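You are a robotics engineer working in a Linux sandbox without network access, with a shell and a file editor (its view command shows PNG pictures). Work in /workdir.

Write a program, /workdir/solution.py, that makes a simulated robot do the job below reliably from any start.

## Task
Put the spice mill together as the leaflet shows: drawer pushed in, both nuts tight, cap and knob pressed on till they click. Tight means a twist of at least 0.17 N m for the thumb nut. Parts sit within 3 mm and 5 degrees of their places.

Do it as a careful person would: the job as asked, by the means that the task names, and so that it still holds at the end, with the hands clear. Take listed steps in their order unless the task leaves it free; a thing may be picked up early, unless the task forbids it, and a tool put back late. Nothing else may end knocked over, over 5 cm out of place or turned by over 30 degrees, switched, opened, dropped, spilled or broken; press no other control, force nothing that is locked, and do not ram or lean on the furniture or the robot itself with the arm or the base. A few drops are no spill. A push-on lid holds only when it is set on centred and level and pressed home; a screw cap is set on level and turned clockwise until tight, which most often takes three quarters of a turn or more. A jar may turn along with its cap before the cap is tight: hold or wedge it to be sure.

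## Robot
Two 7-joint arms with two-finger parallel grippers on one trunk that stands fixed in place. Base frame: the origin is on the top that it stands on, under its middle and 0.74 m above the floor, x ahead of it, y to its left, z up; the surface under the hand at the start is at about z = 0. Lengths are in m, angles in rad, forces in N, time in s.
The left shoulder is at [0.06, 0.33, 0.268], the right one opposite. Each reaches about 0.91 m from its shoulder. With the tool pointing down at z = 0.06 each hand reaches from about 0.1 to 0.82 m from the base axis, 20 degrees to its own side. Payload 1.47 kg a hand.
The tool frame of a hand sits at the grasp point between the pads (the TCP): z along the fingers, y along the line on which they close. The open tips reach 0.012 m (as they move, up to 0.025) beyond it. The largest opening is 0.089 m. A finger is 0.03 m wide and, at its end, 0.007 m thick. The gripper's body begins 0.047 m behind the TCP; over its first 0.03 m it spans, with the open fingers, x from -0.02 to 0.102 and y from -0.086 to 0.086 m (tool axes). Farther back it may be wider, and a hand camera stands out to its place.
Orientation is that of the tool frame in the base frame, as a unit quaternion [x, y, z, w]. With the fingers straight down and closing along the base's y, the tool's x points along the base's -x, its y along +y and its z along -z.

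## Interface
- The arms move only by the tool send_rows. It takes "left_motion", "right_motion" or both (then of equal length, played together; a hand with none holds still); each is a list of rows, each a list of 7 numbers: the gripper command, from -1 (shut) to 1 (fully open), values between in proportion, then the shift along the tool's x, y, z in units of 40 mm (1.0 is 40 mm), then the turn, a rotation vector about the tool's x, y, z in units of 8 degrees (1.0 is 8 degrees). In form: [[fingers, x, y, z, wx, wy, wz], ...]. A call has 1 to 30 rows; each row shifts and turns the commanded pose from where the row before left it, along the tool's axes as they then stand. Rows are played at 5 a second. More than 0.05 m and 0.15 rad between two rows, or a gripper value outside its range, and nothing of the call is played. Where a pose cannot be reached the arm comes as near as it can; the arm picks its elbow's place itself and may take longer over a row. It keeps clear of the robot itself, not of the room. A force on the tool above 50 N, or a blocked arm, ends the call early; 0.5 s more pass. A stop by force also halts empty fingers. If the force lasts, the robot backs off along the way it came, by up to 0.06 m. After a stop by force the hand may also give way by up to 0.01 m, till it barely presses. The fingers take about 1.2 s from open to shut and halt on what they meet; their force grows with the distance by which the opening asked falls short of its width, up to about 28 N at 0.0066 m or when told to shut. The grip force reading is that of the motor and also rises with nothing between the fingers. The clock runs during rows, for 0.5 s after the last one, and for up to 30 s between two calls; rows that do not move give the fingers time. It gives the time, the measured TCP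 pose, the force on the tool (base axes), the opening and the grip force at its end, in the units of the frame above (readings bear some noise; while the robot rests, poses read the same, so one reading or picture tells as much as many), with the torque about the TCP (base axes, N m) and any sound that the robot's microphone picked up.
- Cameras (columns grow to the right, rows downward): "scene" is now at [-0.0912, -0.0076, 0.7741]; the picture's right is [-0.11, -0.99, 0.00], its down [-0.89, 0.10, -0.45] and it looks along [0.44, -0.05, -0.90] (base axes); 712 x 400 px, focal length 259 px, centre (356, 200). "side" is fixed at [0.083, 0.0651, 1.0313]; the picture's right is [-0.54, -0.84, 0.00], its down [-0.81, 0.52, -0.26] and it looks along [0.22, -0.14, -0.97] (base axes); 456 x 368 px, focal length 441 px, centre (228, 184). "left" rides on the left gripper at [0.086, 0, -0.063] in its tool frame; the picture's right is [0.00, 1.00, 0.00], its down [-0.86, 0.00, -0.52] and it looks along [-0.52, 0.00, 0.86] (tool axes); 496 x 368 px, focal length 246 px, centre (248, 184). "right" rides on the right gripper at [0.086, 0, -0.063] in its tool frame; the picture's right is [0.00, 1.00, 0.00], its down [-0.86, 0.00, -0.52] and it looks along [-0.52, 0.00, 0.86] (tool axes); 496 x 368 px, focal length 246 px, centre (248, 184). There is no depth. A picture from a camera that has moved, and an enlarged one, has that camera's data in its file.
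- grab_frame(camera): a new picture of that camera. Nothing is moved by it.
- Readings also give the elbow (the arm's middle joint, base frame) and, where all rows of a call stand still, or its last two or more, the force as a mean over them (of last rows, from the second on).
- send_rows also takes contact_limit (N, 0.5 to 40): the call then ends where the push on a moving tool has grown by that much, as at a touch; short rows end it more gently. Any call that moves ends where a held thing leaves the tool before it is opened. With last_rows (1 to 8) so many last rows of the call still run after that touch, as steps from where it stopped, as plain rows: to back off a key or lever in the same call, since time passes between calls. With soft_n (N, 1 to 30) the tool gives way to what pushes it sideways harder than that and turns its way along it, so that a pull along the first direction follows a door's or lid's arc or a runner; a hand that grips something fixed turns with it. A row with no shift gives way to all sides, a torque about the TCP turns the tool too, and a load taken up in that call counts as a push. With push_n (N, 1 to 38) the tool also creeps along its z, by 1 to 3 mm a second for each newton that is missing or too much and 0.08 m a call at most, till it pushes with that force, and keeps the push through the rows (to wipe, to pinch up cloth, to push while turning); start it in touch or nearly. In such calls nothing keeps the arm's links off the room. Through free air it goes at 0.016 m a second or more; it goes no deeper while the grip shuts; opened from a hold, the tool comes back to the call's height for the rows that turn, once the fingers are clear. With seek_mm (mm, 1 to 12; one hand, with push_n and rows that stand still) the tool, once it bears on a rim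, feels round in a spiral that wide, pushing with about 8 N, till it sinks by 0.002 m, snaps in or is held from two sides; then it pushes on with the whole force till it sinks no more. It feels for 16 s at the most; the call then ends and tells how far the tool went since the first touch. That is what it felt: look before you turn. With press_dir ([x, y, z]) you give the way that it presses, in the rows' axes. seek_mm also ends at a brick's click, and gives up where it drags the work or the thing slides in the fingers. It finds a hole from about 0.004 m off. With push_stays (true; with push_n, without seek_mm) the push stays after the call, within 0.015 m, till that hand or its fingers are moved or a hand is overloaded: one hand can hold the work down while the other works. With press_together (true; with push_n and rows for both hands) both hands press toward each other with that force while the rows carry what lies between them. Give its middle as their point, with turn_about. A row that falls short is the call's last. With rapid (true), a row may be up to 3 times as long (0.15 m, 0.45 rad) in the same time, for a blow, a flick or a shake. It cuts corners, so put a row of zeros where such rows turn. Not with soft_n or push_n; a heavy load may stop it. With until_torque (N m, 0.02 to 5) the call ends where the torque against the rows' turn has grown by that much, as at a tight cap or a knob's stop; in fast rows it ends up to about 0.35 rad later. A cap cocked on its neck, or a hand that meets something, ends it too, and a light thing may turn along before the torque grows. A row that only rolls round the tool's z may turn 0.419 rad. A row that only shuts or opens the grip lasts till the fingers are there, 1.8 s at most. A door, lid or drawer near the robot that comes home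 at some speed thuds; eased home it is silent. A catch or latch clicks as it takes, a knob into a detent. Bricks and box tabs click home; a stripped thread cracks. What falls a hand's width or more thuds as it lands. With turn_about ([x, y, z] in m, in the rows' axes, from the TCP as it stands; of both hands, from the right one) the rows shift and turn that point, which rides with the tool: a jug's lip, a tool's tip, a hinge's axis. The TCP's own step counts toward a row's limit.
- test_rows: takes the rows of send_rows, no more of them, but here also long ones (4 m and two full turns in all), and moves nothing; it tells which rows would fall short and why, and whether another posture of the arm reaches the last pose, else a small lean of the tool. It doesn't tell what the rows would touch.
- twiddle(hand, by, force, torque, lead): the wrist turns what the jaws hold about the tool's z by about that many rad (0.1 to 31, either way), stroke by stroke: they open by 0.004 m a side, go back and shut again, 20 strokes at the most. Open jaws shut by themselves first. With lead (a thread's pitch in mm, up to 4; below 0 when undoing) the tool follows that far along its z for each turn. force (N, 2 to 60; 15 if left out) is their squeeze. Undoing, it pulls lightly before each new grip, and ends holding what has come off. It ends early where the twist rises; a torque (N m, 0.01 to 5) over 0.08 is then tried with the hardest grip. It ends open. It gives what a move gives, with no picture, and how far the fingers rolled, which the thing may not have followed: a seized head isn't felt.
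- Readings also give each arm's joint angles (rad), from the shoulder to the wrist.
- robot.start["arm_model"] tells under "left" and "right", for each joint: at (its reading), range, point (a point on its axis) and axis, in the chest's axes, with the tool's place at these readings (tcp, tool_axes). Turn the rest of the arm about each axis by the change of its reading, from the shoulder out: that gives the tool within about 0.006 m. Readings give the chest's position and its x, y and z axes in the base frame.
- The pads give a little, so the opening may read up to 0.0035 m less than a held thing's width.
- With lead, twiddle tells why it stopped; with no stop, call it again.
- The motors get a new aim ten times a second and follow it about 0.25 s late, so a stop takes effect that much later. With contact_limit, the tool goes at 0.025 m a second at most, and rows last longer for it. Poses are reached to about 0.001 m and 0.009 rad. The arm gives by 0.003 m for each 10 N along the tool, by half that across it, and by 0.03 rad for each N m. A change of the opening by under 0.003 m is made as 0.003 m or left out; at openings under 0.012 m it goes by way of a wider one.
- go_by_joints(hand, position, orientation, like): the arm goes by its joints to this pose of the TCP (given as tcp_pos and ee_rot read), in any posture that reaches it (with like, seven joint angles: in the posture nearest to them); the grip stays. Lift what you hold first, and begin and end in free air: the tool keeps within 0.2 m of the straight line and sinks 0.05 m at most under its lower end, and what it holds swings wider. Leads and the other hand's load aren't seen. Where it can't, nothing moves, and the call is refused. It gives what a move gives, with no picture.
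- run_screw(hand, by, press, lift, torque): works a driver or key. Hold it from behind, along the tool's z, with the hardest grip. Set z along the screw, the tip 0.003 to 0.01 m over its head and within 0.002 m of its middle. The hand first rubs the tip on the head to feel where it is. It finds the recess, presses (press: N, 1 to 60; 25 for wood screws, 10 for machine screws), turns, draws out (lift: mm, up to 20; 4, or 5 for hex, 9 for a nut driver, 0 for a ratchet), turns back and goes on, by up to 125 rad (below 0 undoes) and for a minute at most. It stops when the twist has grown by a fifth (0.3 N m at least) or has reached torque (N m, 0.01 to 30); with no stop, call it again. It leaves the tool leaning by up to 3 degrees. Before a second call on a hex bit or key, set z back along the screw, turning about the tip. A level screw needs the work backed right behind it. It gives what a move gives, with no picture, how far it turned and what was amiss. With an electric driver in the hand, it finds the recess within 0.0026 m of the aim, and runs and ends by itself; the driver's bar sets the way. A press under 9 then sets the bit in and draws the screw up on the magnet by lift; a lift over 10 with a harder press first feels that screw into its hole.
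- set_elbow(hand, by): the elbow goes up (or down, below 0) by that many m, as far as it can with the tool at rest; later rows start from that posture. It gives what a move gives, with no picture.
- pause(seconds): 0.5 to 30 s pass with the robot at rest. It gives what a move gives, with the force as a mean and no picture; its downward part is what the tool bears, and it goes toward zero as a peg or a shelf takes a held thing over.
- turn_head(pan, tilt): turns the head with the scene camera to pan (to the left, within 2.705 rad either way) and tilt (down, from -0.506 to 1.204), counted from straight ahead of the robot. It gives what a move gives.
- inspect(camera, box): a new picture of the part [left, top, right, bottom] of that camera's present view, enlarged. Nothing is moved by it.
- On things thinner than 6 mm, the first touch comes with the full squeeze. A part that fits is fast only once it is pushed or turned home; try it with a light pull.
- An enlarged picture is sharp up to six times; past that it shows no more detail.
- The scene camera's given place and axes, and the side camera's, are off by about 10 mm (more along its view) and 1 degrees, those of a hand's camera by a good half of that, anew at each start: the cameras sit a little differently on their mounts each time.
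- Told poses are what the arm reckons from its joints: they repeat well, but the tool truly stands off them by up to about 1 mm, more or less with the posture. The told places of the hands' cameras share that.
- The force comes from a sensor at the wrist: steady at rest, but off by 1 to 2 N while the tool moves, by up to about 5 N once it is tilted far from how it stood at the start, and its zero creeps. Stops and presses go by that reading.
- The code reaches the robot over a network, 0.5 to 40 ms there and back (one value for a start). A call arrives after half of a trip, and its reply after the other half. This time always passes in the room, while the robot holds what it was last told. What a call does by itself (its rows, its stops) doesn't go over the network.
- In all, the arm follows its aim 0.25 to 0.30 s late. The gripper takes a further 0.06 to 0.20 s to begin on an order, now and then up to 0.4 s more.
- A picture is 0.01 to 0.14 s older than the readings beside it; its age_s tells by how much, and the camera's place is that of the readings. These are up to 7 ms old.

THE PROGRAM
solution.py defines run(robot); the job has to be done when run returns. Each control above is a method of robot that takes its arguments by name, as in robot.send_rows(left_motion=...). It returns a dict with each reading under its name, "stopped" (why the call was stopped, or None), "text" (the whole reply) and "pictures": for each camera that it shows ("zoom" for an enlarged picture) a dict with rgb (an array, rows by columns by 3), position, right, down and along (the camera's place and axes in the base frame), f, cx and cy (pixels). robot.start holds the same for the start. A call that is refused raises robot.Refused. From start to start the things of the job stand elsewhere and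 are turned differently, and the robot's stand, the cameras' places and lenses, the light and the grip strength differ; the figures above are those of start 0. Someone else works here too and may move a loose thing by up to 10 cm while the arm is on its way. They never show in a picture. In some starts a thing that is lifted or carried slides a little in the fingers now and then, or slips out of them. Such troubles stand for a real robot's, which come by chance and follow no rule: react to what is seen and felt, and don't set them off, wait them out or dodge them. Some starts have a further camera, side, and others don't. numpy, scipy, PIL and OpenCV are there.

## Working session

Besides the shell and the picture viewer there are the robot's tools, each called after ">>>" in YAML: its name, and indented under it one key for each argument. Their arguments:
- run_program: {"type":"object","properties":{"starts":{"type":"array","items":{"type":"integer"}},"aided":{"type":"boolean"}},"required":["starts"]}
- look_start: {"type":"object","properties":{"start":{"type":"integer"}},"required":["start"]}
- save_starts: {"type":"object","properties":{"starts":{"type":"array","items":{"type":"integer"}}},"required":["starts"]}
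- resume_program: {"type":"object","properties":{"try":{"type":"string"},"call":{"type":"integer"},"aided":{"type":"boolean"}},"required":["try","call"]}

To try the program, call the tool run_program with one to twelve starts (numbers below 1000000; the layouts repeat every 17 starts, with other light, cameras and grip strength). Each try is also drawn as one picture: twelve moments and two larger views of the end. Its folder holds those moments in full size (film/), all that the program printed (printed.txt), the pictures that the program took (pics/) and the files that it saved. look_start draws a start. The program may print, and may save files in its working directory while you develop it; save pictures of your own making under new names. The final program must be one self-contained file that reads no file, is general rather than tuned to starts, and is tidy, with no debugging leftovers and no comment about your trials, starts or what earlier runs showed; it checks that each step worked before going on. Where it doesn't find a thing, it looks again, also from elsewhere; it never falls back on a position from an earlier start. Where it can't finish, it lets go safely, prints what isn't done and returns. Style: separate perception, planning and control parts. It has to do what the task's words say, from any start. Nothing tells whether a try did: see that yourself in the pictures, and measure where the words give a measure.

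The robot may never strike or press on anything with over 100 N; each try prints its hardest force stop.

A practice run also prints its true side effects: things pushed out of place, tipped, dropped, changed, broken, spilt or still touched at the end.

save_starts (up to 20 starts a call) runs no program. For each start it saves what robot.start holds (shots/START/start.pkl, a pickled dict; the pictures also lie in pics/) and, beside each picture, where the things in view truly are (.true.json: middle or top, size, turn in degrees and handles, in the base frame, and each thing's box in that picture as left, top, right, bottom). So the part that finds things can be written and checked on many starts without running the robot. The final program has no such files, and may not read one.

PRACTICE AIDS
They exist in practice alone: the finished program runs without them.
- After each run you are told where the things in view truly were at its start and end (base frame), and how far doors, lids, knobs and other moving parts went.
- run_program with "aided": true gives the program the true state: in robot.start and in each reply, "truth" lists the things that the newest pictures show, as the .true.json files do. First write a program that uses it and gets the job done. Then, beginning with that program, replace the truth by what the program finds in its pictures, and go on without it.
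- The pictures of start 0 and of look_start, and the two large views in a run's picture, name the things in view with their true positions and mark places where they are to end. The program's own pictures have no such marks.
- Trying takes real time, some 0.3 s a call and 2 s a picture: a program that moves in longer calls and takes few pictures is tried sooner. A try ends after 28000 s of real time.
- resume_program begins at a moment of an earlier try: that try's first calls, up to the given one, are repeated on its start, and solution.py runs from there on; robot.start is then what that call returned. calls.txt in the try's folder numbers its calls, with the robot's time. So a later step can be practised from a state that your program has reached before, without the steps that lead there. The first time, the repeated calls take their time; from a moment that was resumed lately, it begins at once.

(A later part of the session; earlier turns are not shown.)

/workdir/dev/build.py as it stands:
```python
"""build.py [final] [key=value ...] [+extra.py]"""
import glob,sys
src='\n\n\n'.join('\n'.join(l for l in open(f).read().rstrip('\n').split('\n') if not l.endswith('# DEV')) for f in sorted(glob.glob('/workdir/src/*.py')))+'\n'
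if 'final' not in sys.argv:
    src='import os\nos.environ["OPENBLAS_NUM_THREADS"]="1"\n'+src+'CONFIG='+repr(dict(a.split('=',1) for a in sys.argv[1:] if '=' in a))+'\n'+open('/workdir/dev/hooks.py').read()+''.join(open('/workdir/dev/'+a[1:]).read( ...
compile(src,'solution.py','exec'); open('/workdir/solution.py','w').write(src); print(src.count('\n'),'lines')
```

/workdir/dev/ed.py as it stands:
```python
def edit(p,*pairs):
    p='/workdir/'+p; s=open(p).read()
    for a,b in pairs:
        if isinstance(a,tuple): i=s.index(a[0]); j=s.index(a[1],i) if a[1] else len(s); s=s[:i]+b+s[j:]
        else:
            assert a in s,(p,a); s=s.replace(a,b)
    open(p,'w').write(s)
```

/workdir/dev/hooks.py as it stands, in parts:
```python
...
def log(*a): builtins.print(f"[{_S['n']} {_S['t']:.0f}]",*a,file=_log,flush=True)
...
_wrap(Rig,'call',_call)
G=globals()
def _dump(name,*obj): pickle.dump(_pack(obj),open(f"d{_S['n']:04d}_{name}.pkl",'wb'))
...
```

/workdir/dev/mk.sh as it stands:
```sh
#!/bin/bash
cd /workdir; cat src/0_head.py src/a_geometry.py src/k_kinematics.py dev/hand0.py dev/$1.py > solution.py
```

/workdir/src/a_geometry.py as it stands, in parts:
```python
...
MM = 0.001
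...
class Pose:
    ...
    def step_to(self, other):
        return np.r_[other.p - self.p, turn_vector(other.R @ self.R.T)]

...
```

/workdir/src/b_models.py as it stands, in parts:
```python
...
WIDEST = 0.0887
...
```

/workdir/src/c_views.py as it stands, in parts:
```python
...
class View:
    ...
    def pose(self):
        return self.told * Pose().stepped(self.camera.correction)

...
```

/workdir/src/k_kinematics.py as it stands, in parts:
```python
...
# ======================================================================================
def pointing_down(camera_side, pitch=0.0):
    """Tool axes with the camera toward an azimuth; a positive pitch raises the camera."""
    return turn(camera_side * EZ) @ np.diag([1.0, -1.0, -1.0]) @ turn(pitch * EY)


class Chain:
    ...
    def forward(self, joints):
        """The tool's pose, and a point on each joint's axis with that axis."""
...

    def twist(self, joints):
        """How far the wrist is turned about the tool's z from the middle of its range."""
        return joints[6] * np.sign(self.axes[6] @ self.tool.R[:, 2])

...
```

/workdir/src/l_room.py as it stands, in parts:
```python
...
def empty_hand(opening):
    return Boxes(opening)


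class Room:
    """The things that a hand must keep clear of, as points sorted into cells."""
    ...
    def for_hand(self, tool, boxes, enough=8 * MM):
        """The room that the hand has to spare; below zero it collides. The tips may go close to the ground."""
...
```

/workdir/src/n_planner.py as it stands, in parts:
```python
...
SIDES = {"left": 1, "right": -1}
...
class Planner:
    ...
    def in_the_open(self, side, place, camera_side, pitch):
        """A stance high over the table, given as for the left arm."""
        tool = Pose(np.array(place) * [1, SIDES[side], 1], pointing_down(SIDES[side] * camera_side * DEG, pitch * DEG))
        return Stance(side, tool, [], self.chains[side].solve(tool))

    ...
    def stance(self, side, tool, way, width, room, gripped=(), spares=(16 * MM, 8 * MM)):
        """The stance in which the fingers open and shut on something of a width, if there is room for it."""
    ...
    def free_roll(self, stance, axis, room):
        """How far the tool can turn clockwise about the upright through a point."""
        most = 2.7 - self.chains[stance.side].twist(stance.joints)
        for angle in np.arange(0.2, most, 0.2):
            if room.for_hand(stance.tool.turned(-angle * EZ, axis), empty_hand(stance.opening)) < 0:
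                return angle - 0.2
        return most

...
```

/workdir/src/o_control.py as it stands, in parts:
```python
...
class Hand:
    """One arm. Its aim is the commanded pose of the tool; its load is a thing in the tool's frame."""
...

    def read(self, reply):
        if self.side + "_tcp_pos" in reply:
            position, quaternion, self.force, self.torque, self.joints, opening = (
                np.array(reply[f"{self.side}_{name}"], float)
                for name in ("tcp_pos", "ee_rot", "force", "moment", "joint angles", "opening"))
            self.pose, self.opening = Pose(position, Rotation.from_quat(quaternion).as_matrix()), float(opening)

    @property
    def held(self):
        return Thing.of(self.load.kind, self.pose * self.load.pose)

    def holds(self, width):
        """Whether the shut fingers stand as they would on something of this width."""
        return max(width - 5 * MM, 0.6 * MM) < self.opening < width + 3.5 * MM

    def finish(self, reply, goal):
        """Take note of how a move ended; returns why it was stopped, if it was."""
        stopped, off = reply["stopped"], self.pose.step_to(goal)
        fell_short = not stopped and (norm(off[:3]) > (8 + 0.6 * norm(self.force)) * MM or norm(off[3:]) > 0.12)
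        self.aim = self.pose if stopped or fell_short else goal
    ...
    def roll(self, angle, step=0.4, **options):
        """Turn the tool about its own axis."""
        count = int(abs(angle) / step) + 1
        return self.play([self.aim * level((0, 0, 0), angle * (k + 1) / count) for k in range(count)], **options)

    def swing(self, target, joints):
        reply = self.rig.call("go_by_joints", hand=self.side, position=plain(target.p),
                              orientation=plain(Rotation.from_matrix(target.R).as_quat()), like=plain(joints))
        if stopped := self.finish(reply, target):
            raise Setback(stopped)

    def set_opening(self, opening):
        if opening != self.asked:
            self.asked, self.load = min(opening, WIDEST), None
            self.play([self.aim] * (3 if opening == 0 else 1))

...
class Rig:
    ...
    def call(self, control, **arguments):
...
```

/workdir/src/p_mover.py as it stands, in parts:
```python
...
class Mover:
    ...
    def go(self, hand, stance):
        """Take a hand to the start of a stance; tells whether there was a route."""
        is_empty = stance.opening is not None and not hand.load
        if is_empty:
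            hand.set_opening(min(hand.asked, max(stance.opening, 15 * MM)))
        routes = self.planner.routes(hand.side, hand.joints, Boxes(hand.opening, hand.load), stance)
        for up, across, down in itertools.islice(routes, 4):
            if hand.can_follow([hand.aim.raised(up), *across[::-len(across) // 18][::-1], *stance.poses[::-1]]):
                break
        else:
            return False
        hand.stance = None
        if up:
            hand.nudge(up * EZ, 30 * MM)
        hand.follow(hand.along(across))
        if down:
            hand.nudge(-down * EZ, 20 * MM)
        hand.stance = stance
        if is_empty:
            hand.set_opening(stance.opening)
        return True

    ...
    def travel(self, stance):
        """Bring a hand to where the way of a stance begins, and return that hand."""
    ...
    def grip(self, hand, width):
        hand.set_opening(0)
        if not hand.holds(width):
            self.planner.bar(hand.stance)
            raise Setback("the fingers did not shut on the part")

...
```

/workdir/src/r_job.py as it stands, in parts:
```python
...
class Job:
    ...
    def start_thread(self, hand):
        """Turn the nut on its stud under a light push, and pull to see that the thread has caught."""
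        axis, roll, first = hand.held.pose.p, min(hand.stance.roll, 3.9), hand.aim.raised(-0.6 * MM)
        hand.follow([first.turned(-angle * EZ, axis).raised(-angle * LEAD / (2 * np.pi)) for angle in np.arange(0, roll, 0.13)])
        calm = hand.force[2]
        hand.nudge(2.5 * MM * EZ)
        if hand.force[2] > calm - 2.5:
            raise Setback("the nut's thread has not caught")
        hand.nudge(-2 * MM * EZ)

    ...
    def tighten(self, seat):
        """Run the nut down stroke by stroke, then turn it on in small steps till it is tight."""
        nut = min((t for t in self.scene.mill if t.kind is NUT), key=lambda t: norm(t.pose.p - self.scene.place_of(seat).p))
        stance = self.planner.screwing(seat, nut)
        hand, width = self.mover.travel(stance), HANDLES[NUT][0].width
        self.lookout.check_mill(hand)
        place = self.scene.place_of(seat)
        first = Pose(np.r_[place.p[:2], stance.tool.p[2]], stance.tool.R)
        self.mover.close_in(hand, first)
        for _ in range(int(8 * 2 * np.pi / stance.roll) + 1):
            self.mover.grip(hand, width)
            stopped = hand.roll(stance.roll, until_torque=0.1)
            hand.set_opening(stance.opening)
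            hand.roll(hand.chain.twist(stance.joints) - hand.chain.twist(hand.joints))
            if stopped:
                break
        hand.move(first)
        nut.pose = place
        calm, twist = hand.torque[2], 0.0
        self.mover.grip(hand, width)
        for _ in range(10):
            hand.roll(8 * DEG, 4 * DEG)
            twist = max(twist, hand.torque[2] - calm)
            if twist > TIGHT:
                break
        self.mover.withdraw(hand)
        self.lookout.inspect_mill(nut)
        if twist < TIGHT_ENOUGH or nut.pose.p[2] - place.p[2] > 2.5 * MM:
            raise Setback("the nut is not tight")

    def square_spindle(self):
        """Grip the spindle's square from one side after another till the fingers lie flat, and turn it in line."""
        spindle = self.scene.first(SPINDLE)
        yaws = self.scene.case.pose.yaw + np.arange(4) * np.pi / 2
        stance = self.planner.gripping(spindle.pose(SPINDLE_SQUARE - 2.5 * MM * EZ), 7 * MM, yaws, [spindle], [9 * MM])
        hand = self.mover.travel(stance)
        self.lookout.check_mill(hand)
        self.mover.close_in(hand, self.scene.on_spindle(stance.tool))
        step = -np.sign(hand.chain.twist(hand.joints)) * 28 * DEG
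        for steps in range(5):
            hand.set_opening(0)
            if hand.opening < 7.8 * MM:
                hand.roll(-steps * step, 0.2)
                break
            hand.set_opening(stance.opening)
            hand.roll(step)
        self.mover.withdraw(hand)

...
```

```bash
cd /workdir && dev/L 037 . 170
```

```text
[5 16] left 15.6s drift [-0.53, -0.06, 0.41, -0.01, 0.24, 0.04, -0.24] off [-0.3 0. -0.1 -0.1 -0.2 0.2] pitch 0
[6 17] after set_elbow [-0.35, -0.02, 0.28, -0.01, 0.15, 0.02, -0.16] off [-0.4 0. -0.1 -0.1 -0.2 0.3]
[8 21] left 4.3s drift [-0.01, 0.0, 0.01, -0.01, -0.0, 0.01, -0.0] off [0.4 -0.6 -1.2 -0.3 -0.2 -0.] pitch 0
[10 24] left 2.7s drift [0.17, -0.01, -0.1, 0.0, -0.11, -0.0, 0.12] off [0.6 -0.2 0.1 -0.1 0.2 0.2] pitch 10
[12 26] left 2.7s drift [-0.12, 0.0, 0.12, -0.0, -0.01, 0.01, 0.01] off [0.7 -0.4 -0. -0.1 -0.3 0.2] pitch 20
[14 29] left 3.0s drift [-0.25, 0.0, 0.25, 0.0, 0.0, 0.0, -0.0] off [0.1 -0.4 1.1 -0.2 -0.2 0.1] pitch 10
[16 33] left 3.3s drift [0.28, -0.01, -0.24, -0.0, -0.08, 0.01, 0.06] off [-0.6 -0.1 0.5 -0. -0.1 0.1] pitch 10
[18 36] left 3.7s drift [-0.19, 0.01, 0.29, 0.0, -0.13, 0.01, 0.06] off [0.5 -0.7 0.4 -0.2 -0. 0.2] pitch 0
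[20 41] left 4.3s drift [0.17, -0.01, -0.14, 0.0, -0.05, -0.0, 0.05] off [0.1 0.6 -0. 0. 0.1 -0.1] pitch 0
[23 50] left 8.9s drift [0.8, -0.13, -0.63, 0.0, -0.32, -0.01, 0.31] off [0.4 -0.2 0.2 -0.1 0.2 0.1] pitch 10
[24 51] after set_elbow [0.4, -0.03, -0.32, 0.01, -0.14, -0.02, 0.14] off [0.2 -0.2 0.4 -0.2 -0. 0.]
[27 59] left 8.3s drift [0.24, 0.01, -0.3, 0.01, 0.07, -0.02, -0.06] off [-0.1 -0.1 1.1 -0.2 0.2 0.3] pitch 25
[28 60] after set_elbow [0.24, 0.01, -0.3, 0.01, 0.07, -0.02, -0.06] off [-0. 0. 0.9 -0.1 0.2 0.5]
[31 68] left 7.9s drift [0.15, -0.0, -0.14, 0.0, -0.02, -0.01, 0.01] off [0.7 0.2 -0. 0.1 0. 0.4] pitch 25
[33 74] left 6.5s drift [-0.08, 0.0, 0.07, -0.01, 0.03, 0.01, -0.03] off [-0.2 0.3 -0.2 -0.1 -0. 0.1] pitch 20
[35 78] left 3.5s drift [-0.31, 0.05, 0.5, -0.02, -0.22, 0.13, 0.1] off [1.5 0.4 1.1 -0.2 -0.1 0.3] pitch 50
[36 79] after set_elbow [-0.16, 0.01, 0.24, -0.01, -0.11, 0.06, 0.05] off [1. 0.1 1. -0.1 -0.2 0.2]
[38 84] left 4.9s drift [-0.02, 0.0, 0.02, 0.0, 0.0, -0.0, -0.01] off [-0.3 1.3 0.2 -0.2 0. 0.6] pitch 20
[40 87] left 3.3s drift [0.12, -0.0, -0.11, -0.0, -0.1, -0.0, 0.07] off [-1.2 0.8 -0.5 0. 0.1 0.3] pitch 25
[42 92] left 4.9s drift [-0.04, -0.01, 0.06, 0.01, -0.02, -0.01, 0.01] off [1.2 1.5 0.1 -0. 0.2 0.2] pitch 10
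[44 98] left 6.3s drift [0.33, 0.0, -0.32, -0.01, -0.01, -0.0, 0.01] off [-0.9 1.3 0.2 -0.1 -0.2 -0.1] pitch 20
[45 99] after set_elbow [0.33, 0.01, -0.32, -0.01, -0.01, -0.0, 0.01] off [-1. 1.5 0.3 -0.1 -0.1 0.1]
[47 102] left 2.6s drift [-0.07, 0.0, 0.05, -0.0, 0.03, -0.0, -0.04] off [-0.5 0.6 -0.1 -0. 0.2 0.1] pitch 0
[49 108] left 5.6s drift [-0.09, 0.01, 0.26, -0.0, -0.2, 0.01, 0.06] off [2. 1.2 0.3 -0.1 -0.1 0.2] pitch 0
[51 109] left 1.4s drift [-0.1, 0.0, 0.24, 0.0, -0.15, 0.01, 0.06] off [2.3 0.8 -0.1 -0.1 0.1 0.3] pitch 0
[55 118] right 9.3s drift [-0.92, -0.1, 0.81, -0.0, 0.21, 0.02, -0.18] off [0.1 0.2 -0.2 0.1 0.2 0.2] pitch 0
[56 120] after set_elbow [-0.45, -0.02, 0.41, 0.0, 0.08, 0.0, -0.07] off [0.1 0.4 -0.3 -0. 0.3 0.1]
[58 126] right 6.8s drift [-0.41, 0.01, 0.44, 0.0, -0.08, -0.02, 0.05] off [0.4 -0.2 -0.5 0.1 0.2 0.2] pitch 25
[59 127] after set_elbow [-0.41, 0.01, 0.44, 0.01, -0.08, -0.02, 0.05] off [0.2 -0.2 0.4 0.1 0.2 0.2]
[61 130] right 2.6s drift [-0.32, -0.01, 0.29, -0.0, 0.06, 0.0, -0.06] off [-0.2 0.7 0.1 -0.1 0.1 -0.] pitch 0
[63 133] right 2.9s drift [-0.71, -0.11, 0.55, 0.0, 0.33, -0.0, -0.3] off [-0.1 0.4 0.1 0. 0.2 0.1] pitch 10
[64 134] after set_elbow [-0.09, -0.0, 0.07, 0.0, 0.03, -0.01, -0.03] off [-0.3 0.3 -0.1 0. 0.1 -0.]
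[66 137] right 2.9s drift [0.04, -0.0, -0.06, 0.0, -0.1, -0.0, 0.09] off [1. 0.6 0.3 -0.1 0.3 0.1] pitch 50
[68 140] right 2.7s drift [-0.05, -0.01, 0.09, 0.01, -0.05, -0.01, 0.03] off [0. 0.5 -0.3 -0.2 0.3 -0.] pitch 20
[70 145] right 5.1s drift [0.46, -0.04, -0.34, -0.0, -0.17, 0.02, 0.18] off [0.9 -0.2 0.1 -0.2 -0.1 0.] pitch 0
[71 146] after set_elbow [0.17, -0.0, -0.13, -0.0, -0.06, 0.0, 0.06] off [0.5 -0.2 0.4 -0.2 -0.1 -0.1]
[73 148] right 2.1s drift [-0.25, -0.0, 0.24, -0.0, 0.02, 0.0, -0.01] off [0.3 -0. -0.8 0. -0.1 -0.1] pitch 10
[75 154] right 5.7s drift [0.09, 0.0, -0.08, 0.0, -0.03, -0.01, 0.03] off [-0. 0.2 -0.2 -0.1 -0.1 -0.2] pitch 25
[77 160] right 6.3s drift [-0.19, -0.01, 0.15, -0.0, 0.09, 0.04, -0.08] off [0.3 0.3 0.4 -0.2 -0.1 0.2] pitch 20
[79 165] right 5.1s drift [0.94, -0.26, -0.54, 0.03, -0.58, -0.13, 0.69] off [-0.4 0.1 0.7 0. 0. 0.2] pitch 25
[80 167] after set_elbow [0.21, -0.01, -0.13, 0.01, -0.1, -0.06, 0.13] off [-0.5 0.3 0.3 -0.1 -0.2 0.1]
[82 171] right 4.1s drift [-0.28, 0.02, 0.37, 0.01, -0.17, -0.08, 0.07] off [0.4 0.2 -0.3 0.2 -0. -0.] pitch 50
[83 172] after set_elbow [-0.28, 0.02, 0.37, 0.01, -0.17, -0.08, 0.07] off [-0.6 0.3 -0.1 0.1 0. 0.2]
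[85 174] right 2.8s drift [-0.19, -0.01, 0.16, 0.0, 0.05, -0.0, -0.05] off [0.1 0.3 0.1 -0.1 0.1 -0.1] pitch 0
[87 176] right 1.7s drift [-0.35, -0.01, 0.33, 0.01, 0.03, -0.0, -0.04] off [0.3 0.8 0.2 -0.2 0.2 0.] pitch 20
[88 177] after set_elbow [-0.35, -0.01, 0.32, 0.0, 0.03, -0.0, -0.04] off [0.1 0.9 0.3 -0.2 0.1 -0.2]
[90 179] right 2.2s drift [-0.34, -0.02, 0.23, -0.01, 0.23, 0.06, -0.2] off [-0.2 1.1 0.2 0.2 -0.1 -0.2] pitch 25
[92 185] right 5.7s drift [-0.52, -0.07, 0.36, -0.01, 0.26, 0.05, -0.3] off [0.3 0.6 0.4 -0.1 -0.1 -0.3] pitch 0
[93 186] after set_elbow [-0.41, -0.04, 0.29, -0.0, 0.2, 0.03, -0.24] off [0.3 0.5 0.8 -0.2 -0.1 -0.2]
[95 191] right 5.3s drift [0.44, -0.1, -0.37, 0.05, -0.58, -0.19, 0.41] off [0.3 0.6 0.4 0.1 0.1 0.1] pitch 50
[96 193] after set_elbow [0.06, -0.0, -0.04, 0.01, -0.05, -0.03, 0.04] off [0.1 0.6 0.7 -0. 0.1 0.1]
[98 196] right 3.3s drift [-0.67, -0.03, 0.63, 0.0, 0.06, 0.01, -0.06] off [-0.2 0.4 -0.3 -0.3 0.1 0.1] pitch 20
[99 197] after set_elbow [-0.67, -0.03, 0.62, 0.0, 0.06, 0.01, -0.06] off [-0.2 0.8 -0.2 -0.5 0.1 -0.]
[99 197] END cpu 4
```

```bash
cd /workdir && cat > /tmp/e.py <<'EOF'
exec(open('/workdir/dev/ed.py').read())
edit('src/o_control.py',
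 ("""    def set_opening(""",'''    def anchor(self, joints):
        """Raise the elbow if it has sunk below that of the given joints, and tell the robot the aim afresh."""
        if self.chain.elbow(self.joints)[2] < self.chain.elbow(joints)[2] - 8 * MM:
            self.rig.call("set_elbow", hand=self.side, by=0.2)
        with contextlib.suppress(Setback):
            self.swing(self.aim, self.joints)

    def set_opening('''))
edit('src/k_kinematics.py',
 ("""    def twist(""",'''    def elbow(self, joints):
        return self.forward(joints)[1][3]

    def twist('''))
edit('src/p_mover.py',
 ("""        hand.stance = stance
        if is_empty""","""        hand.anchor(stance.joints)
        hand.stance = stance
        if is_empty"""))
edit('src/r_job.py',
 ("""        for _ in range(int(8 * 2 * np.pi / stance.roll) + 1):
            self.mover.grip(hand, width)
            stopped = hand.roll(stance.roll, until_torque=0.1)
            hand.set_opening(stance.opening)
            hand.roll(hand.chain.twist(stance.joints) - hand.chain.twist(hand.joints))
""","""        begin, stroke = hand.twist, min(stance.roll, TWIST_LIMIT - hand.twist)
        for _ in range(int(8 * 2 * np.pi / stroke) + 1):
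            self.mover.grip(hand, width)
            stopped = hand.roll(stroke, until_torque=0.1)
            hand.set_opening(stance.opening)
            hand.roll(begin - hand.twist)
"""),
 ("min(hand.stance.roll, 3.9)","min(hand.stance.roll, TWIST_LIMIT - hand.twist, 3.9)"))
edit('src/o_control.py',
 ("""    def holds(""",'''    @property
    def twist(self):
        return self.chain.twist(self.joints)

    def holds('''))
edit('src/r_job.py',("np.sign(hand.chain.twist(hand.joints))","np.sign(hand.twist)"))
edit('src/k_kinematics.py',("def pointing_down(","TWIST_LIMIT = 2.8\n\n\ndef pointing_down("))
edit('src/n_planner.py',("most = 2.7 - ","most = TWIST_LIMIT - 0.1 - "))
EOF
python3 /tmp/e.py && cat > dev/exp8.py <<'EOF'
def _an(self,joints,f=Hand.anchor):
    o,q,t=self.pose.step_to(self.aim),self.joints,_S['t']; f(self,joints)
    k=[1000,1000,1000,57,57,57]; log(f'{self.side[0]} {_S["t"]-t:.1f}s dq {np.abs(self.joints-q).max():.2f} drift {np.abs(self.joints-joints)[4:].max():.2f}',o*k,'->',self.pose.step_to(self.aim)*k)
Hand.anchor=_an
def probe(job):
    rng=np.random.default_rng(1)
    for side,s in SIDES.items():
        h=job.rig.hands[side]
        for k in range(16):
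            st=job.planner.in_the_open(side,(rng.uniform(.25,.5),rng.uniform(-.3,.35),rng.uniform(.27,.36)),rng.uniform(-170,170),rng.choice([0,0,10,25,-20,50]))
            if st.joints is None or Room(job.scene.things+job.planner.arms[side]).for_hand(st.tool,empty_hand(WIDEST),.02)<.015: continue
            try: job.mover.travel(st)
            except Setback as e: log('SETBACK',e); continue
EOF
python3 dev/build.py +exp8.py main=probe drift=9
```

```text
2797 lines
```

>>> run_program:
  starts: [0]
  aided: true

```text
start 0: the program ran to its end; ended at 172 s after 100 calls; force stops 0; side effects: none; picture: runs/038_start0/film.png
truly, at the start (base frame, m): spice mill case middle [0.38, -0.03, 0.058], turned -90.0 degrees; mill drawer middle [0.207, -0.291, 0.033], turned 63.0 degrees; cone spindle middle [0.426, 0.122, 0.067], turned 7.0 degrees; burr ring middle [0.381, 0.277, 0.025], turned 158.0 degrees; mill hopper middle [0.225, 0.194, 0.038], turned -156.0 degrees; setting wheel middle [0.468, -0.154, 0.016], turned 110.0 degrees; mill crank middle [0.411, -0.314, 0.025], turned 159.0 degrees; thumb nut middle [0.287, -0.059, 0.023], turned -139.0 degrees; thumb nut middle [0.256, -0.156, 0.023], turned -143.0 degrees; spindle cap middle [0.165, 0.042, 0.01], turned 95.0 degrees; crank knob middle [0.204, -0.101, 0.032], turned -69.0 degrees; spice mill leaflet middle [0.609, -0.01, 0.133], turned -88.0 degrees; spice mill board middle [0.33, -0.03, 0.011], turned -90.0 degrees
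truly, at the end (base frame, m): spice mill case middle [0.38, -0.03, 0.058], turned -90.0 degrees; mill drawer middle [0.207, -0.291, 0.033], turned 63.0 degrees; cone spindle middle [0.426, 0.122, 0.067], turned 7.0 degrees; burr ring middle [0.381, 0.277, 0.025], turned 158.0 degrees; mill hopper middle [0.225, 0.194, 0.038], turned -156.0 degrees; setting wheel middle [0.468, -0.154, 0.016], turned 110.0 degrees; mill crank middle [0.411, -0.314, 0.025], turned 159.0 degrees; thumb nut middle [0.287, -0.059, 0.023], turned -139.0 degrees; thumb nut middle [0.256, -0.156, 0.023], turned -143.0 degrees; spindle cap middle [0.165, 0.042, 0.01], turned 95.0 degrees; crank knob middle [0.204, -0.101, 0.032], turned -69.0 degrees; spice mill board middle [0.33, -0.03, 0.011], turned -90.0 degrees; spice mill leaflet middle [0.609, -0.01, 0.133], turned -88.0 degrees
```

```bash
cd /workdir && dev/L 038 . 170
```

```text
[4 8] r 1.8s dq 0.21 drift 0.15 [0. -0.1 0.8 0. 0.1 -0.1] -> [0. 0.1 0.4 0. 0.1 0.]
[9 19] l 1.9s dq 0.18 drift 0.16 [-0.1 -0.3 0.1 0.2 0.3 -0.1] -> [-0.4 -0.3 -0. 0.2 0.2 0.2]
[12 24] l 0.8s dq 0.00 drift 0.01 [0.3 0.4 -0.4 -0.3 0.2 0.3] -> [0.2 0.2 0.1 -0.3 0.2 0.1]
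[15 28] l 0.8s dq 0.00 drift 0.11 [0.4 -0.6 0.4 -0.1 0. 0.1] -> [-0.1 -0.5 0.2 -0.2 -0.1 -0.]
[18 32] l 1.6s dq 0.00 drift 0.01 [-0.2 -0.9 -0.6 0.1 0.2 0.1] -> [-0. 0.1 -0.7 0.1 0.2 0.1]
[21 35] l 0.8s dq 0.00 drift 0.00 [0.2 0.3 -0.5 0. 0.2 0.1] -> [-0. 0.2 -0.4 0.1 0.2 0.1]
[24 39] l 0.8s dq 0.00 drift 0.06 [0.4 0.1 -0.1 0.1 0.1 0.1] -> [0.4 -0. 0.1 -0.1 0. 0.2]
[27 44] l 0.8s dq 0.00 drift 0.15 [0.3 0.5 -0.1 0. 0. 0.1] -> [-0.2 0.1 -0. 0. 0. -0.]
[30 49] l 0.8s dq 0.00 drift 0.01 [0.1 -0.5 -0.2 0.3 0. -0.1] -> [0.1 -0.4 -0. 0.1 0.1 0.1]
[35 60] l 1.9s dq 0.21 drift 0.14 [-0. -0.2 0.1 0.1 0. 0.2] -> [-0.3 -0.3 -0.1 0.2 0. -0.]
[39 69] l 0.8s dq 0.00 drift 0.08 [0.1 0.1 0.1 0.1 -0.1 -0.1] -> [0.2 0.1 0.1 0.2 0. 0.1]
[43 78] l 0.9s dq 0.00 drift 0.03 [0.1 -0. -0.2 -0.1 0.1 -0.1] -> [0.1 -0.1 -0.2 -0.1 -0. 0.]
[46 85] l 0.8s dq 0.00 drift 0.05 [-0.5 0.7 -0.2 0.2 0.1 -0.2] -> [0.4 -0.5 -0.2 0.2 0.2 -0.]
[49 89] l 0.8s dq 0.00 drift 0.23 [0.8 0.7 -0.1 -0. 0. 0.1] -> [0.2 0.3 0.6 0. 0. -0.]
[52 95] l 0.8s dq 0.00 drift 0.07 [0.1 0.1 -0.8 0.2 0. -0.1] -> [-0. 0.3 -0.6 0.2 0. -0.1]
[55 99] l 0.8s dq 0.00 drift 0.10 [0.2 -0.2 -0.2 -0.1 -0. -0.1] -> [0.3 0.2 -0.3 -0.3 -0. -0.]
[58 102] l 0.8s dq 0.01 drift 0.16 [0.5 -0.2 0. -0.1 0.3 -0.1] -> [0.3 -0.1 0.1 -0.1 0. -0.1]
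[61 108] r 0.8s dq 0.00 drift 0.10 [-0.4 -0.7 -0. 0.1 0.1 -0.1] -> [-0.4 -0.3 0.1 0.1 0.1 -0.1]
[64 115] r 0.8s dq 0.00 drift 0.01 [0.4 0.4 0.3 0.1 0.1 0.4] -> [0.2 -0.1 0.3 0.1 -0. 0.1]
[67 118] r 0.8s dq 0.01 drift 0.18 [0.2 0.4 0.9 -0.1 0.1 -0.] -> [-0.3 0.5 0.4 -0. -0.2 -0.]
[70 125] r 0.8s dq 0.00 drift 0.32 [0.5 0.2 1. 0.1 0.1 0.] -> [0.6 0.4 0.2 0.1 0.1 0.]
[73 127] r 0.8s dq 0.00 drift 0.26 [0.1 0.1 -0.4 0.1 0.1 0.2] -> [0.3 -0.1 -0. 0.2 0.2 0.1]
[76 133] r 0.8s dq 0.00 drift 0.01 [0.3 -0.4 0. -0.2 0.3 0.1] -> [0.2 -0.4 0. -0.2 0.3 -0.1]
[79 141] r 0.9s dq 0.00 drift 0.01 [0.5 -0.3 -0.3 0. -0.1 0.] -> [-0.4 -0.1 -0.4 0.1 0. 0.1]
[82 144] r 0.8s dq 0.00 drift 0.00 [0.2 0.7 -0.4 0. 0. -0.] -> [0.3 0.2 -0.3 0. 0. -0.2]
[85 148] r 0.8s dq 0.00 drift 0.15 [0. 0.6 0.2 -0. -0. -0.1] -> [-0.1 0.7 0.3 -0.1 0.1 -0.]
[88 151] r 0.8s dq 0.00 drift 0.14 [-0.2 0.3 0.9 0.1 -0. 0.] -> [-0.3 0.6 0.8 -0. -0.1 0.1]
[91 155] r 0.8s dq 0.01 drift 0.13 [-0.5 0.4 -0.5 -0.3 0.2 -0.1] -> [-0.1 0.3 -0.3 -0.2 0.1 0.]
[94 161] r 0.8s dq 0.00 drift 0.12 [0.3 -0.2 0.3 -0.2 0. -0.1] -> [-0.3 -0.2 -0.3 -0.2 0. -0.1]
[97 165] r 1.6s dq 0.00 drift 0.01 [0.3 0.7 -0.1 -0.1 -0.2 0.] -> [-0.1 -0.2 -0. -0.1 -0.2 0.]
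[100 172] r 0.8s dq 0.00 drift 0.09 [0.2 0.2 0.9 -0.1 -0.1 0.1] -> [0.6 0.1 0.2 -0. -0. -0.1]
[100 172] END cpu 4
```

```bash
cd /workdir && sed -i "s/^G=globals()/G=globals(); TRIES=int(CONFIG.get('tries',TRIES))/" dev/hooks.py && python3 dev/build.py tries=3 drift=.9
```

```text
2784 lines
```

>>> run_program:
  starts: [1,4,5,8,9,10,11,13,15]
  aided: true

```text
start 1: the program ran to its end; ended at 1339 s after 880 calls; force stops 1, the hardest at 50 N; side effects: none; picture: runs/039_start1/film.png
truly, at the start (base frame, m): spice mill case middle [0.38, 0.02, 0.058], turned -90.0 degrees; mill drawer middle [0.2, -0.274, 0.033], turned -174.0 degrees; cone spindle middle [0.543, 0.226, 0.011], turned 95.0 degrees; burr ring middle [0.419, 0.324, 0.025], turned 87.0 degrees; mill hopper middle [0.272, 0.297, 0.038], turned 96.0 degrees; setting wheel middle [0.426, 0.162, 0.016], turned -143.0 degrees; mill crank middle [0.35, -0.31, 0.025], turned 88.0 degrees; thumb nut middle [0.282, -0.047, 0.023], turned 100.0 degrees; thumb nut middle [0.222, -0.05, 0.023], turned 146.0 degrees; spindle cap middle [0.446, -0.261, 0.02], turned 95.0 degrees; crank knob middle [0.194, 0.172, 0.032], turned 61.0 degrees; spice mill leaflet middle [0.607, 0.007, 0.133], turned -90.0 degrees; spice mill board middle [0.33, 0.02, 0.011], turned -90.0 degrees
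truly, at the end (base frame, m): spice mill case middle [0.379, 0.019, 0.058], turned -90.0 degrees; mill drawer middle [0.357, 0.018, 0.043], turned -90.0 degrees; cone spindle middle [0.379, 0.018, 0.118], turned 90.0 degrees; burr ring middle [0.378, 0.019, 0.087], turned -27.0 degrees; mill hopper middle [0.379, 0.018, 0.116], turned 90.0 degrees; setting wheel middle [0.379, 0.018, 0.146], turned 128.0 degrees; mill crank middle [0.379, -0.023, 0.161], turned -90.0 degrees; thumb nut middle [0.379, 0.093, 0.107], turned 45.0 degrees; thumb nut middle [0.378, -0.055, 0.107], turned -155.0 degrees; spindle cap middle [0.379, 0.017, 0.171], turned 150.0 degrees; crank knob middle [0.379, -0.066, 0.173], turned 37.0 degrees
Trying to put the spindle in: stopped in row 15 (right hand): the force on the tool passed its limit at 50 N (the readings are from after the stop); the commanded pose is now the measured one.
The spice mill is put together.

start 4: the program ran to its end; ended at 1611 s after 1143 calls; force stops 0; side effects: mill cap is still touched; picture: runs/039_start4/film.png
truly, at the start (base frame, m): spice mill case middle [0.377, 0.014, 0.058], turned -89.0 degrees; mill drawer middle [0.264, -0.337, 0.03], turned 26.0 degrees; cone spindle middle [0.457, 0.104, 0.019], turned 57.0 degrees; burr ring middle [0.366, 0.256, 0.025], turned -160.0 degrees; mill hopper middle [0.259, 0.232, 0.038], turned -89.0 degrees; setting wheel middle [0.419, -0.136, 0.016], turned -89.0 degrees; mill crank middle [0.43, -0.235, 0.025], turned -148.0 degrees; thumb nut middle [0.257, -0.06, 0.023], turned 158.0 degrees; thumb nut middle [0.205, 0.024, 0.023], turned 66.0 degrees; spindle cap middle [0.179, -0.148, 0.01], turned 99.0 degrees; crank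 knob middle [0.215, -0.214, 0.032], turned 123.0 degrees; spice mill board middle [0.327, 0.013, 0.011], turned -89.0 degrees; spice mill leaflet middle [0.614, 0.075, 0.133], turned -90.0 degrees
truly, at the end (base frame, m): spice mill case middle [0.378, 0.014, 0.058], turned -89.0 degrees; mill drawer middle [0.355, 0.013, 0.043], turned -89.0 degrees; cone spindle middle [0.378, 0.014, 0.118], turned 90.0 degrees; burr ring middle [0.378, 0.013, 0.087], turned 106.0 degrees; mill hopper middle [0.378, 0.014, 0.116], turned -89.0 degrees; setting wheel middle [0.379, 0.014, 0.146], turned 58.0 degrees; mill crank middle [0.379, -0.027, 0.161], turned -90.0 degrees; thumb nut middle [0.377, 0.088, 0.107], turned 103.0 degrees; thumb nut middle [0.379, -0.06, 0.107], turned 127.0 degrees; spindle cap middle [0.28, -0.49, 0.354], turned 10.0 degrees; crank knob middle [0.215, -0.214, 0.032], turned 123.0 degrees
Trying to put the spindle in: the hand met something on its way.
Trying to put the spindle in: the spindle does not go into its place.
Trying to put the cap on: the cap is no longer where it was.
Trying to put the cap on: there is no free way for the arm.
Trying to put the cap on: the arm fell short.
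Trying to stand clear: the arm fell short.
Trying to stand clear: the arm fell short.
Trying to stand clear: the arm fell short.
Not done: put the cap on; press the cap till it clicks; put the knob on; press the knob till it clicks

start 5: the program ran to its end; ended at 1311 s after 830 calls; force stops 0; side effects: none; picture: runs/039_start5/film.png
truly, at the start (base frame, m): spice mill case middle [0.409, 0.046, 0.058], turned -107.0 degrees; mill drawer middle [0.242, -0.299, 0.032], turned -129.0 degrees; cone spindle middle [0.437, 0.283, 0.039], turned -78.0 degrees; burr ring middle [0.451, 0.32, 0.025], turned -53.0 degrees; mill hopper middle [0.224, 0.112, 0.038], turned -171.0 degrees; setting wheel middle [0.432, -0.129, 0.016], turned 95.0 degrees; mill crank middle [0.367, -0.275, 0.025], turned -84.0 degrees; thumb nut middle [0.348, 0.18, 0.023], turned -86.0 degrees; thumb nut middle [0.21, 0.014, 0.023], turned 109.0 degrees; spindle cap middle [0.459, -0.225, 0.02], turned -137.0 degrees; crank knob middle [0.271, 0.024, 0.032], turned -50.0 degrees; spice mill board middle [0.33, 0.04, 0.011], turned -91.0 degrees; spice mill leaflet middle [0.61, 0.002, 0.133], turned -90.0 degrees
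truly, at the end (base frame, m): spice mill case middle [0.409, 0.046, 0.058], turned -107.0 degrees; mill drawer middle [0.387, 0.052, 0.043], turned -107.0 degrees; cone spindle middle [0.408, 0.046, 0.118], turned 163.0 degrees; burr ring middle [0.408, 0.046, 0.087], turned -28.0 degrees; mill hopper middle [0.408, 0.045, 0.116], turned 73.0 degrees; setting wheel middle [0.409, 0.045, 0.146], turned 51.0 degrees; mill crank middle [0.397, 0.007, 0.161], turned -107.0 degrees; thumb nut middle [0.43, 0.116, 0.107], turned -82.0 degrees; thumb nut middle [0.387, -0.025, 0.107], turned -82.0 degrees; spindle cap middle [0.408, 0.046, 0.17], turned -95.0 degrees; crank knob middle [0.384, -0.034, 0.173], turned -40.0 degrees
Trying to start the second nut: the thumb nut slipped out of the fingers.
The spice mill is put together.

start 8: the program ran to its end; ended at 1738 s after 1239 calls; force stops 0; side effects: none; picture: runs/039_start8/film.png
truly, at the start (base frame, m): spice mill case middle [0.38, 0.012, 0.058], turned -91.0 degrees; mill drawer middle [0.252, -0.288, 0.033], turned -25.0 degrees; cone spindle middle [0.461, 0.212, 0.067], turned -94.0 degrees; burr ring middle [0.388, 0.322, 0.025], turned 70.0 degrees; mill hopper middle [0.294, 0.35, 0.037], turned 92.0 degrees; setting wheel middle [0.426, -0.192, 0.016], turned 150.0 degrees; mill crank middle [0.43, -0.299, 0.025], turned -49.0 degrees; thumb nut middle [0.264, -0.038, 0.023], turned 122.0 degrees; thumb nut middle [0.292, 0.01, 0.023], turned 71.0 degrees; spindle cap middle [0.198, 0.141, 0.02], turned -80.0 degrees; crank knob middle [0.59, 0.3, 0.014], turned -90.0 degrees; spice mill leaflet middle [0.597, 0.023, 0.133], turned -89.0 degrees; spice mill board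 middle [0.33, 0.013, 0.011], turned -91.0 degrees
truly, at the end (base frame, m): spice mill case middle [0.378, 0.011, 0.058], turned -91.0 degrees; mill drawer middle [0.356, 0.011, 0.043], turned -91.0 degrees; cone spindle middle [0.378, 0.011, 0.118], turned 178.0 degrees; burr ring middle [0.378, 0.011, 0.087], turned -48.0 degrees; mill hopper middle [0.378, 0.011, 0.116], turned 89.0 degrees; setting wheel middle [0.378, 0.011, 0.146], turned -136.0 degrees; mill crank middle [0.377, -0.029, 0.161], turned -92.0 degrees; thumb nut middle [0.38, 0.085, 0.107], turned 91.0 degrees; thumb nut middle [0.377, -0.063, 0.107], turned 179.0 degrees; spindle cap middle [0.378, 0.011, 0.17], turned -59.0 degrees; crank knob middle [0.376, -0.072, 0.173], turned -54.0 degrees
Trying to put the drawer in: the fingers did not shut on the part.
Trying to put the hopper on: the hopper slipped out of the fingers.
Trying to put the hopper on: the hopper slipped out of the fingers.
Trying to put the setting wheel on: the setting wheel slipped out of the fingers.
Trying to put the knob on: the hand met something on its way.
Trying to put the knob on: there is no free way for the arm.
The spice mill is put together.

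start 9: the program ran to its end; ended at 1062 s after 802 calls; force stops 0; side effects: none; picture: runs/039_start9/film.png
truly, at the start (base frame, m): spice mill case middle [0.381, 0.012, 0.058], turned 102.0 degrees; mill drawer middle [0.235, -0.274, 0.033], turned 134.0 degrees; cone spindle middle [0.451, 0.253, 0.02], turned -32.0 degrees; burr ring middle [0.427, 0.327, 0.025], turned 173.0 degrees; mill hopper middle [0.246, 0.264, 0.038], turned -99.0 degrees; setting wheel middle [0.436, -0.193, 0.016], turned 166.0 degrees; mill crank middle [0.369, -0.217, 0.025], turned -89.0 degrees; thumb nut middle [0.261, -0.072, 0.023], turned 147.0 degrees; thumb nut middle [0.191, 0.136, 0.023], turned 178.0 degrees; spindle cap middle [0.333, -0.137, 0.02], turned 151.0 degrees; crank knob middle [0.247, 0.036, 0.032], turned 23.0 degrees; spice mill board middle [0.328, 0.022, 0.011], turned -89.0 degrees; spice mill leaflet middle [0.59, 0.051, 0.133], turned -90.0 degrees
truly, at the end (base frame, m): spice mill case middle [0.38, 0.015, 0.058], turned -91.0 degrees; mill drawer middle [0.358, 0.016, 0.043], turned -91.0 degrees; cone spindle middle [0.381, 0.014, 0.118], turned -147.0 degrees; burr ring middle [0.381, 0.014, 0.087], turned 44.0 degrees; mill hopper middle [0.381, 0.014, 0.116], turned -91.0 degrees; setting wheel middle [0.436, -0.193, 0.016], turned 166.0 degrees; mill crank middle [0.369, -0.217, 0.025], turned -89.0 degrees; thumb nut middle [0.261, -0.072, 0.023], turned 147.0 degrees; thumb nut middle [0.385, 0.072, 0.107], turned -163.0 degrees; spindle cap middle [0.333, -0.137, 0.02], turned 151.0 degrees; crank knob middle [0.159, -0.06, 0.02], turned -5.0 degrees
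Trying to put the spindle in: the hand met something on its way.
Trying to put the spindle in: the hand met something on its way.
Trying to put the hopper on: the fingers did not shut on the part.
Trying to start the first nut: the thumb nut does not lie well in the fingers.
Trying to start the first nut: the thumb nut slipped out of the fingers.
Trying to start the first nut: the thumb nut slipped out of the fingers.
Not done: start the first nut; tighten the first nut; start the second nut; tighten the second nut; put the setting wheel on; put the crank on; put the cap on; press the cap till it clicks; put the knob on; press the knob till it clicks

start 10: the program ran to its end; ended at 1312 s after 820 calls; force stops 0; side effects: none; picture: runs/039_start10/film.png
truly, at the start (base frame, m): spice mill case middle [0.365, 0.063, 0.058], turned 88.0 degrees; mill drawer middle [0.186, -0.2, 0.033], turned 26.0 degrees; cone spindle middle [0.465, 0.3, 0.067], turned -33.0 degrees; burr ring middle [0.378, 0.425, 0.025], turned -129.0 degrees; mill hopper middle [0.271, 0.325, 0.038], turned -94.0 degrees; setting wheel middle [0.473, 0.17, 0.012], turned -91.0 degrees; mill crank middle [0.34, -0.14, 0.025], turned -94.0 degrees; thumb nut middle [0.296, -0.059, 0.023], turned -65.0 degrees; thumb nut middle [0.162, -0.044, 0.012], turned -128.0 degrees; spindle cap middle [0.243, -0.049, 0.02], turned 54.0 degrees; crank knob middle [0.223, 0.059, 0.032], turned -31.0 degrees; spice mill leaflet middle [0.608, 0.082, 0.133], turned -92.0 degrees; spice mill board middle [0.321, 0.101, 0.011], turned -94.0 degrees
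truly, at the end (base frame, m): spice mill case middle [0.366, 0.065, 0.058], turned -89.0 degrees; mill drawer middle [0.343, 0.064, 0.043], turned -89.0 degrees; cone spindle middle [0.365, 0.065, 0.118], turned -88.0 degrees; burr ring middle [0.365, 0.065, 0.087], turned 102.0 degrees; mill hopper middle [0.366, 0.065, 0.116], turned -89.0 degrees; setting wheel middle [0.366, 0.065, 0.146], turned 145.0 degrees; mill crank middle [0.367, 0.024, 0.161], turned -88.0 degrees; thumb nut middle [0.364, 0.139, 0.107], turned 126.0 degrees; thumb nut middle [0.367, -0.009, 0.107], turned -74.0 degrees; spindle cap middle [0.365, 0.064, 0.171], turned -8.0 degrees; crank knob middle [0.368, -0.018, 0.173], turned -42.0 degrees
The spice mill is put together.

start 11: the program ran to its end; ended at 1421 s after 925 calls; force stops 0; side effects: none; picture: runs/039_start11/film.png
truly, at the start (base frame, m): spice mill case middle [0.395, 0.071, 0.058], turned -89.0 degrees; mill drawer middle [0.251, -0.287, 0.03], turned -122.0 degrees; cone spindle middle [0.42, 0.195, 0.067], turned 79.0 degrees; burr ring middle [0.443, 0.301, 0.025], turned -96.0 degrees; mill hopper middle [0.368, 0.415, 0.035], turned -176.0 degrees; setting wheel middle [0.401, -0.07, 0.016], turned -88.0 degrees; mill crank middle [0.435, -0.245, 0.025], turned -81.0 degrees; thumb nut middle [0.159, 0.08, 0.011], turned -94.0 degrees; thumb nut middle [0.248, -0.083, 0.023], turned -89.0 degrees; spindle cap middle [0.303, 0.127, 0.02], turned 88.0 degrees; crank knob middle [0.253, 0.063, 0.032], turned -34.0 degrees; spice mill board middle [0.345, 0.07, 0.011], turned -89.0 degrees; spice mill leaflet middle [0.605, 0.07, 0.133], turned -90.0 degrees
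truly, at the end (base frame, m): spice mill case middle [0.395, 0.071, 0.058], turned -89.0 degrees; mill drawer middle [0.373, 0.071, 0.043], turned -89.0 degrees; cone spindle middle [0.395, 0.07, 0.118], turned 91.0 degrees; burr ring middle [0.395, 0.071, 0.087], turned 122.0 degrees; mill hopper middle [0.396, 0.071, 0.116], turned 91.0 degrees; setting wheel middle [0.396, 0.071, 0.146], turned -37.0 degrees; mill crank middle [0.396, 0.03, 0.162], turned -89.0 degrees; thumb nut middle [0.396, -0.003, 0.107], turned 5.0 degrees; thumb nut middle [0.393, 0.145, 0.107], turned -58.0 degrees; spindle cap middle [0.395, 0.07, 0.17], turned 24.0 degrees; crank knob middle [0.397, -0.013, 0.174], turned -67.0 degrees
Trying to start the first nut: there is no free way for the arm.
The spice mill is put together.

start 13: the program ran to its end; ended at 516 s after 392 calls; force stops 0; side effects: none; picture: runs/039_start13/film.png
truly, at the start (base frame, m): spice mill case middle [0.374, 0.038, 0.058], turned -88.0 degrees; mill drawer middle [0.266, -0.241, 0.033], turned -137.0 degrees; cone spindle middle [0.516, -0.087, 0.044], turned -100.0 degrees; burr ring middle [0.419, 0.263, 0.025], turned 66.0 degrees; mill hopper middle [0.222, 0.252, 0.038], turned -114.0 degrees; setting wheel middle [0.373, -0.16, 0.016], turned -3.0 degrees; mill crank middle [0.417, -0.259, 0.025], turned -89.0 degrees; thumb nut middle [0.261, -0.067, 0.023], turned -44.0 degrees; thumb nut middle [0.224, 0.065, 0.023], turned 139.0 degrees; spindle cap middle [0.358, -0.091, 0.02], turned -152.0 degrees; crank knob middle [0.34, 0.18, 0.032], turned -157.0 degrees; spice mill board middle [0.324, 0.036, 0.011], turned -88.0 degrees; spice mill leaflet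 middle [0.611, 0.017, 0.133], turned -89.0 degrees
truly, at the end (base frame, m): spice mill case middle [0.374, 0.038, 0.058], turned -88.0 degrees; mill drawer middle [0.352, 0.037, 0.043], turned -88.0 degrees; cone spindle middle [0.523, -0.087, 0.046], turned -103.0 degrees; burr ring middle [0.419, 0.263, 0.025], turned 66.0 degrees; mill hopper middle [0.222, 0.252, 0.038], turned -114.0 degrees; setting wheel middle [0.373, -0.16, 0.016], turned -3.0 degrees; mill crank middle [0.417, -0.259, 0.025], turned -89.0 degrees; thumb nut middle [0.261, -0.067, 0.023], turned -44.0 degrees; thumb nut middle [0.16, -0.03, 0.011], turned 161.0 degrees; spindle cap middle [0.358, -0.091, 0.02], turned -152.0 degrees; crank knob middle [0.34, 0.18, 0.032], turned -157.0 degrees
Trying to put the drawer in: the drawer slipped out of the fingers.
Trying to put the spindle in: the hand met something on its way.
Trying to put the spindle in: the hand met something on its way.
Trying to put the spindle in: the spindle slipped out of the fingers.
Not done: put the spindle in; put the burr ring in; put the hopper on; start the first nut; tighten the first nut; start the second nut; tighten the second nut; put the setting wheel on; put the crank on; put the cap on; press the cap till it clicks; put the knob on; press the knob till it clicks

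start 15: the program ran to its end; ended at 1378 s after 910 calls; force stops 0; side effects: none; picture: runs/039_start15/film.png
truly, at the start (base frame, m): spice mill case middle [0.313, -0.076, 0.058], turned -11.0 degrees; mill drawer middle [0.21, -0.34, 0.033], turned -90.0 degrees; cone spindle middle [0.347, 0.132, 0.067], turned -48.0 degrees; burr ring middle [0.364, 0.261, 0.02], turned 67.0 degrees; mill hopper middle [0.199, 0.091, 0.038], turned -25.0 degrees; setting wheel middle [0.408, -0.197, 0.016], turned -117.0 degrees; mill crank middle [0.344, -0.364, 0.025], turned 47.0 degrees; thumb nut middle [0.223, -0.209, 0.023], turned -11.0 degrees; thumb nut middle [0.175, -0.127, 0.023], turned 147.0 degrees; spindle cap middle [0.228, -0.429, 0.01], turned -179.0 degrees; crank knob middle [0.153, -0.237, 0.032], turned 89.0 degrees; spice mill leaflet middle [0.554, -0.117, 0.133], turned -89.0 degrees; spice mill board middle [0.28, -0.08, 0.011], turned -90.0 degrees
truly, at the end (base frame, m): spice mill case middle [0.313, -0.076, 0.058], turned -11.0 degrees; mill drawer middle [0.308, -0.098, 0.043], turned -11.0 degrees; cone spindle middle [0.313, -0.075, 0.118], turned -101.0 degrees; burr ring middle [0.314, -0.076, 0.087], turned 94.0 degrees; mill hopper middle [0.314, -0.075, 0.116], turned -11.0 degrees; setting wheel middle [0.314, -0.075, 0.146], turned -35.0 degrees; mill crank middle [0.353, -0.083, 0.161], turned -11.0 degrees; thumb nut middle [0.386, -0.09, 0.107], turned 101.0 degrees; thumb nut middle [0.24, -0.062, 0.107], turned -64.0 degrees; spindle cap middle [0.313, -0.075, 0.17], turned -159.0 degrees; crank knob middle [0.395, -0.091, 0.173], turned 104.0 degrees
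The spice mill is put together.
```

```bash
cd /workdir; for d in runs/039*; do echo "== $d $(tail -1 $d/log.txt | cut -c1-60)"; cut -c1-170 $d/printed.txt | tail -8; done
```

```text
== runs/039_start1 [880 1339] END cpu 180
Trying to put the spindle in: stopped in row 15 (right hand): the force on the tool passed its limit at 50 N (the readings are from after the stop); the commanded pose is
The spice mill is put together.
== runs/039_start10 [820 1312] END cpu 163
The spice mill is put together.
== runs/039_start11 [925 1421] END cpu 196
Trying to start the first nut: there is no free way for the arm.
The spice mill is put together.
== runs/039_start13 [392 516] END cpu 95
Trying to put the drawer in: the drawer slipped out of the fingers.
Trying to put the spindle in: the hand met something on its way.
Trying to put the spindle in: the hand met something on its way.
Trying to put the spindle in: the spindle slipped out of the fingers.
Not done: put the spindle in; put the burr ring in; put the hopper on; start the first nut; tighten the first nut; start the second nut; tighten the second nut; put the s
== runs/039_start15 [910 1378] END cpu 197
The spice mill is put together.
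== runs/039_start4 [1143 1611] END cpu 199
Trying to put the spindle in: the spindle does not go into its place.
Trying to put the cap on: the cap is no longer where it was.
Trying to put the cap on: there is no free way for the arm.
Trying to put the cap on: the arm fell short.
Trying to stand clear: the arm fell short.
Trying to stand clear: the arm fell short.
Trying to stand clear: the arm fell short.
Not done: put the cap on; press the cap till it clicks; put the knob on; press the knob till it clicks
== runs/039_start5 [830 1311] END cpu 174
Trying to start the second nut: the thumb nut slipped out of the fingers.
The spice mill is put together.
== runs/039_start8 [1239 1738] END cpu 228
Trying to put the drawer in: the fingers did not shut on the part.
Trying to put the hopper on: the hopper slipped out of the fingers.
Trying to put the hopper on: the hopper slipped out of the fingers.
Trying to put the setting wheel on: the setting wheel slipped out of the fingers.
Trying to put the knob on: the hand met something on its way.
Trying to put the knob on: there is no free way for the arm.
The spice mill is put together.
== runs/039_start9 [802 1062] END cpu 156
Trying to put the spindle in: the hand met something on its way.
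Trying to put the spindle in: the hand met something on its way.
Trying to put the hopper on: the fingers did not shut on the part.
Trying to start the first nut: the thumb nut does not lie well in the fingers.
Trying to start the first nut: the thumb nut slipped out of the fingers.
Trying to start the first nut: the thumb nut slipped out of the fingers.
Not done: start the first nut; tighten the first nut; start the second nut; tighten the second nut; put the setting wheel on; put the crank on; put the cap on; press the 
```

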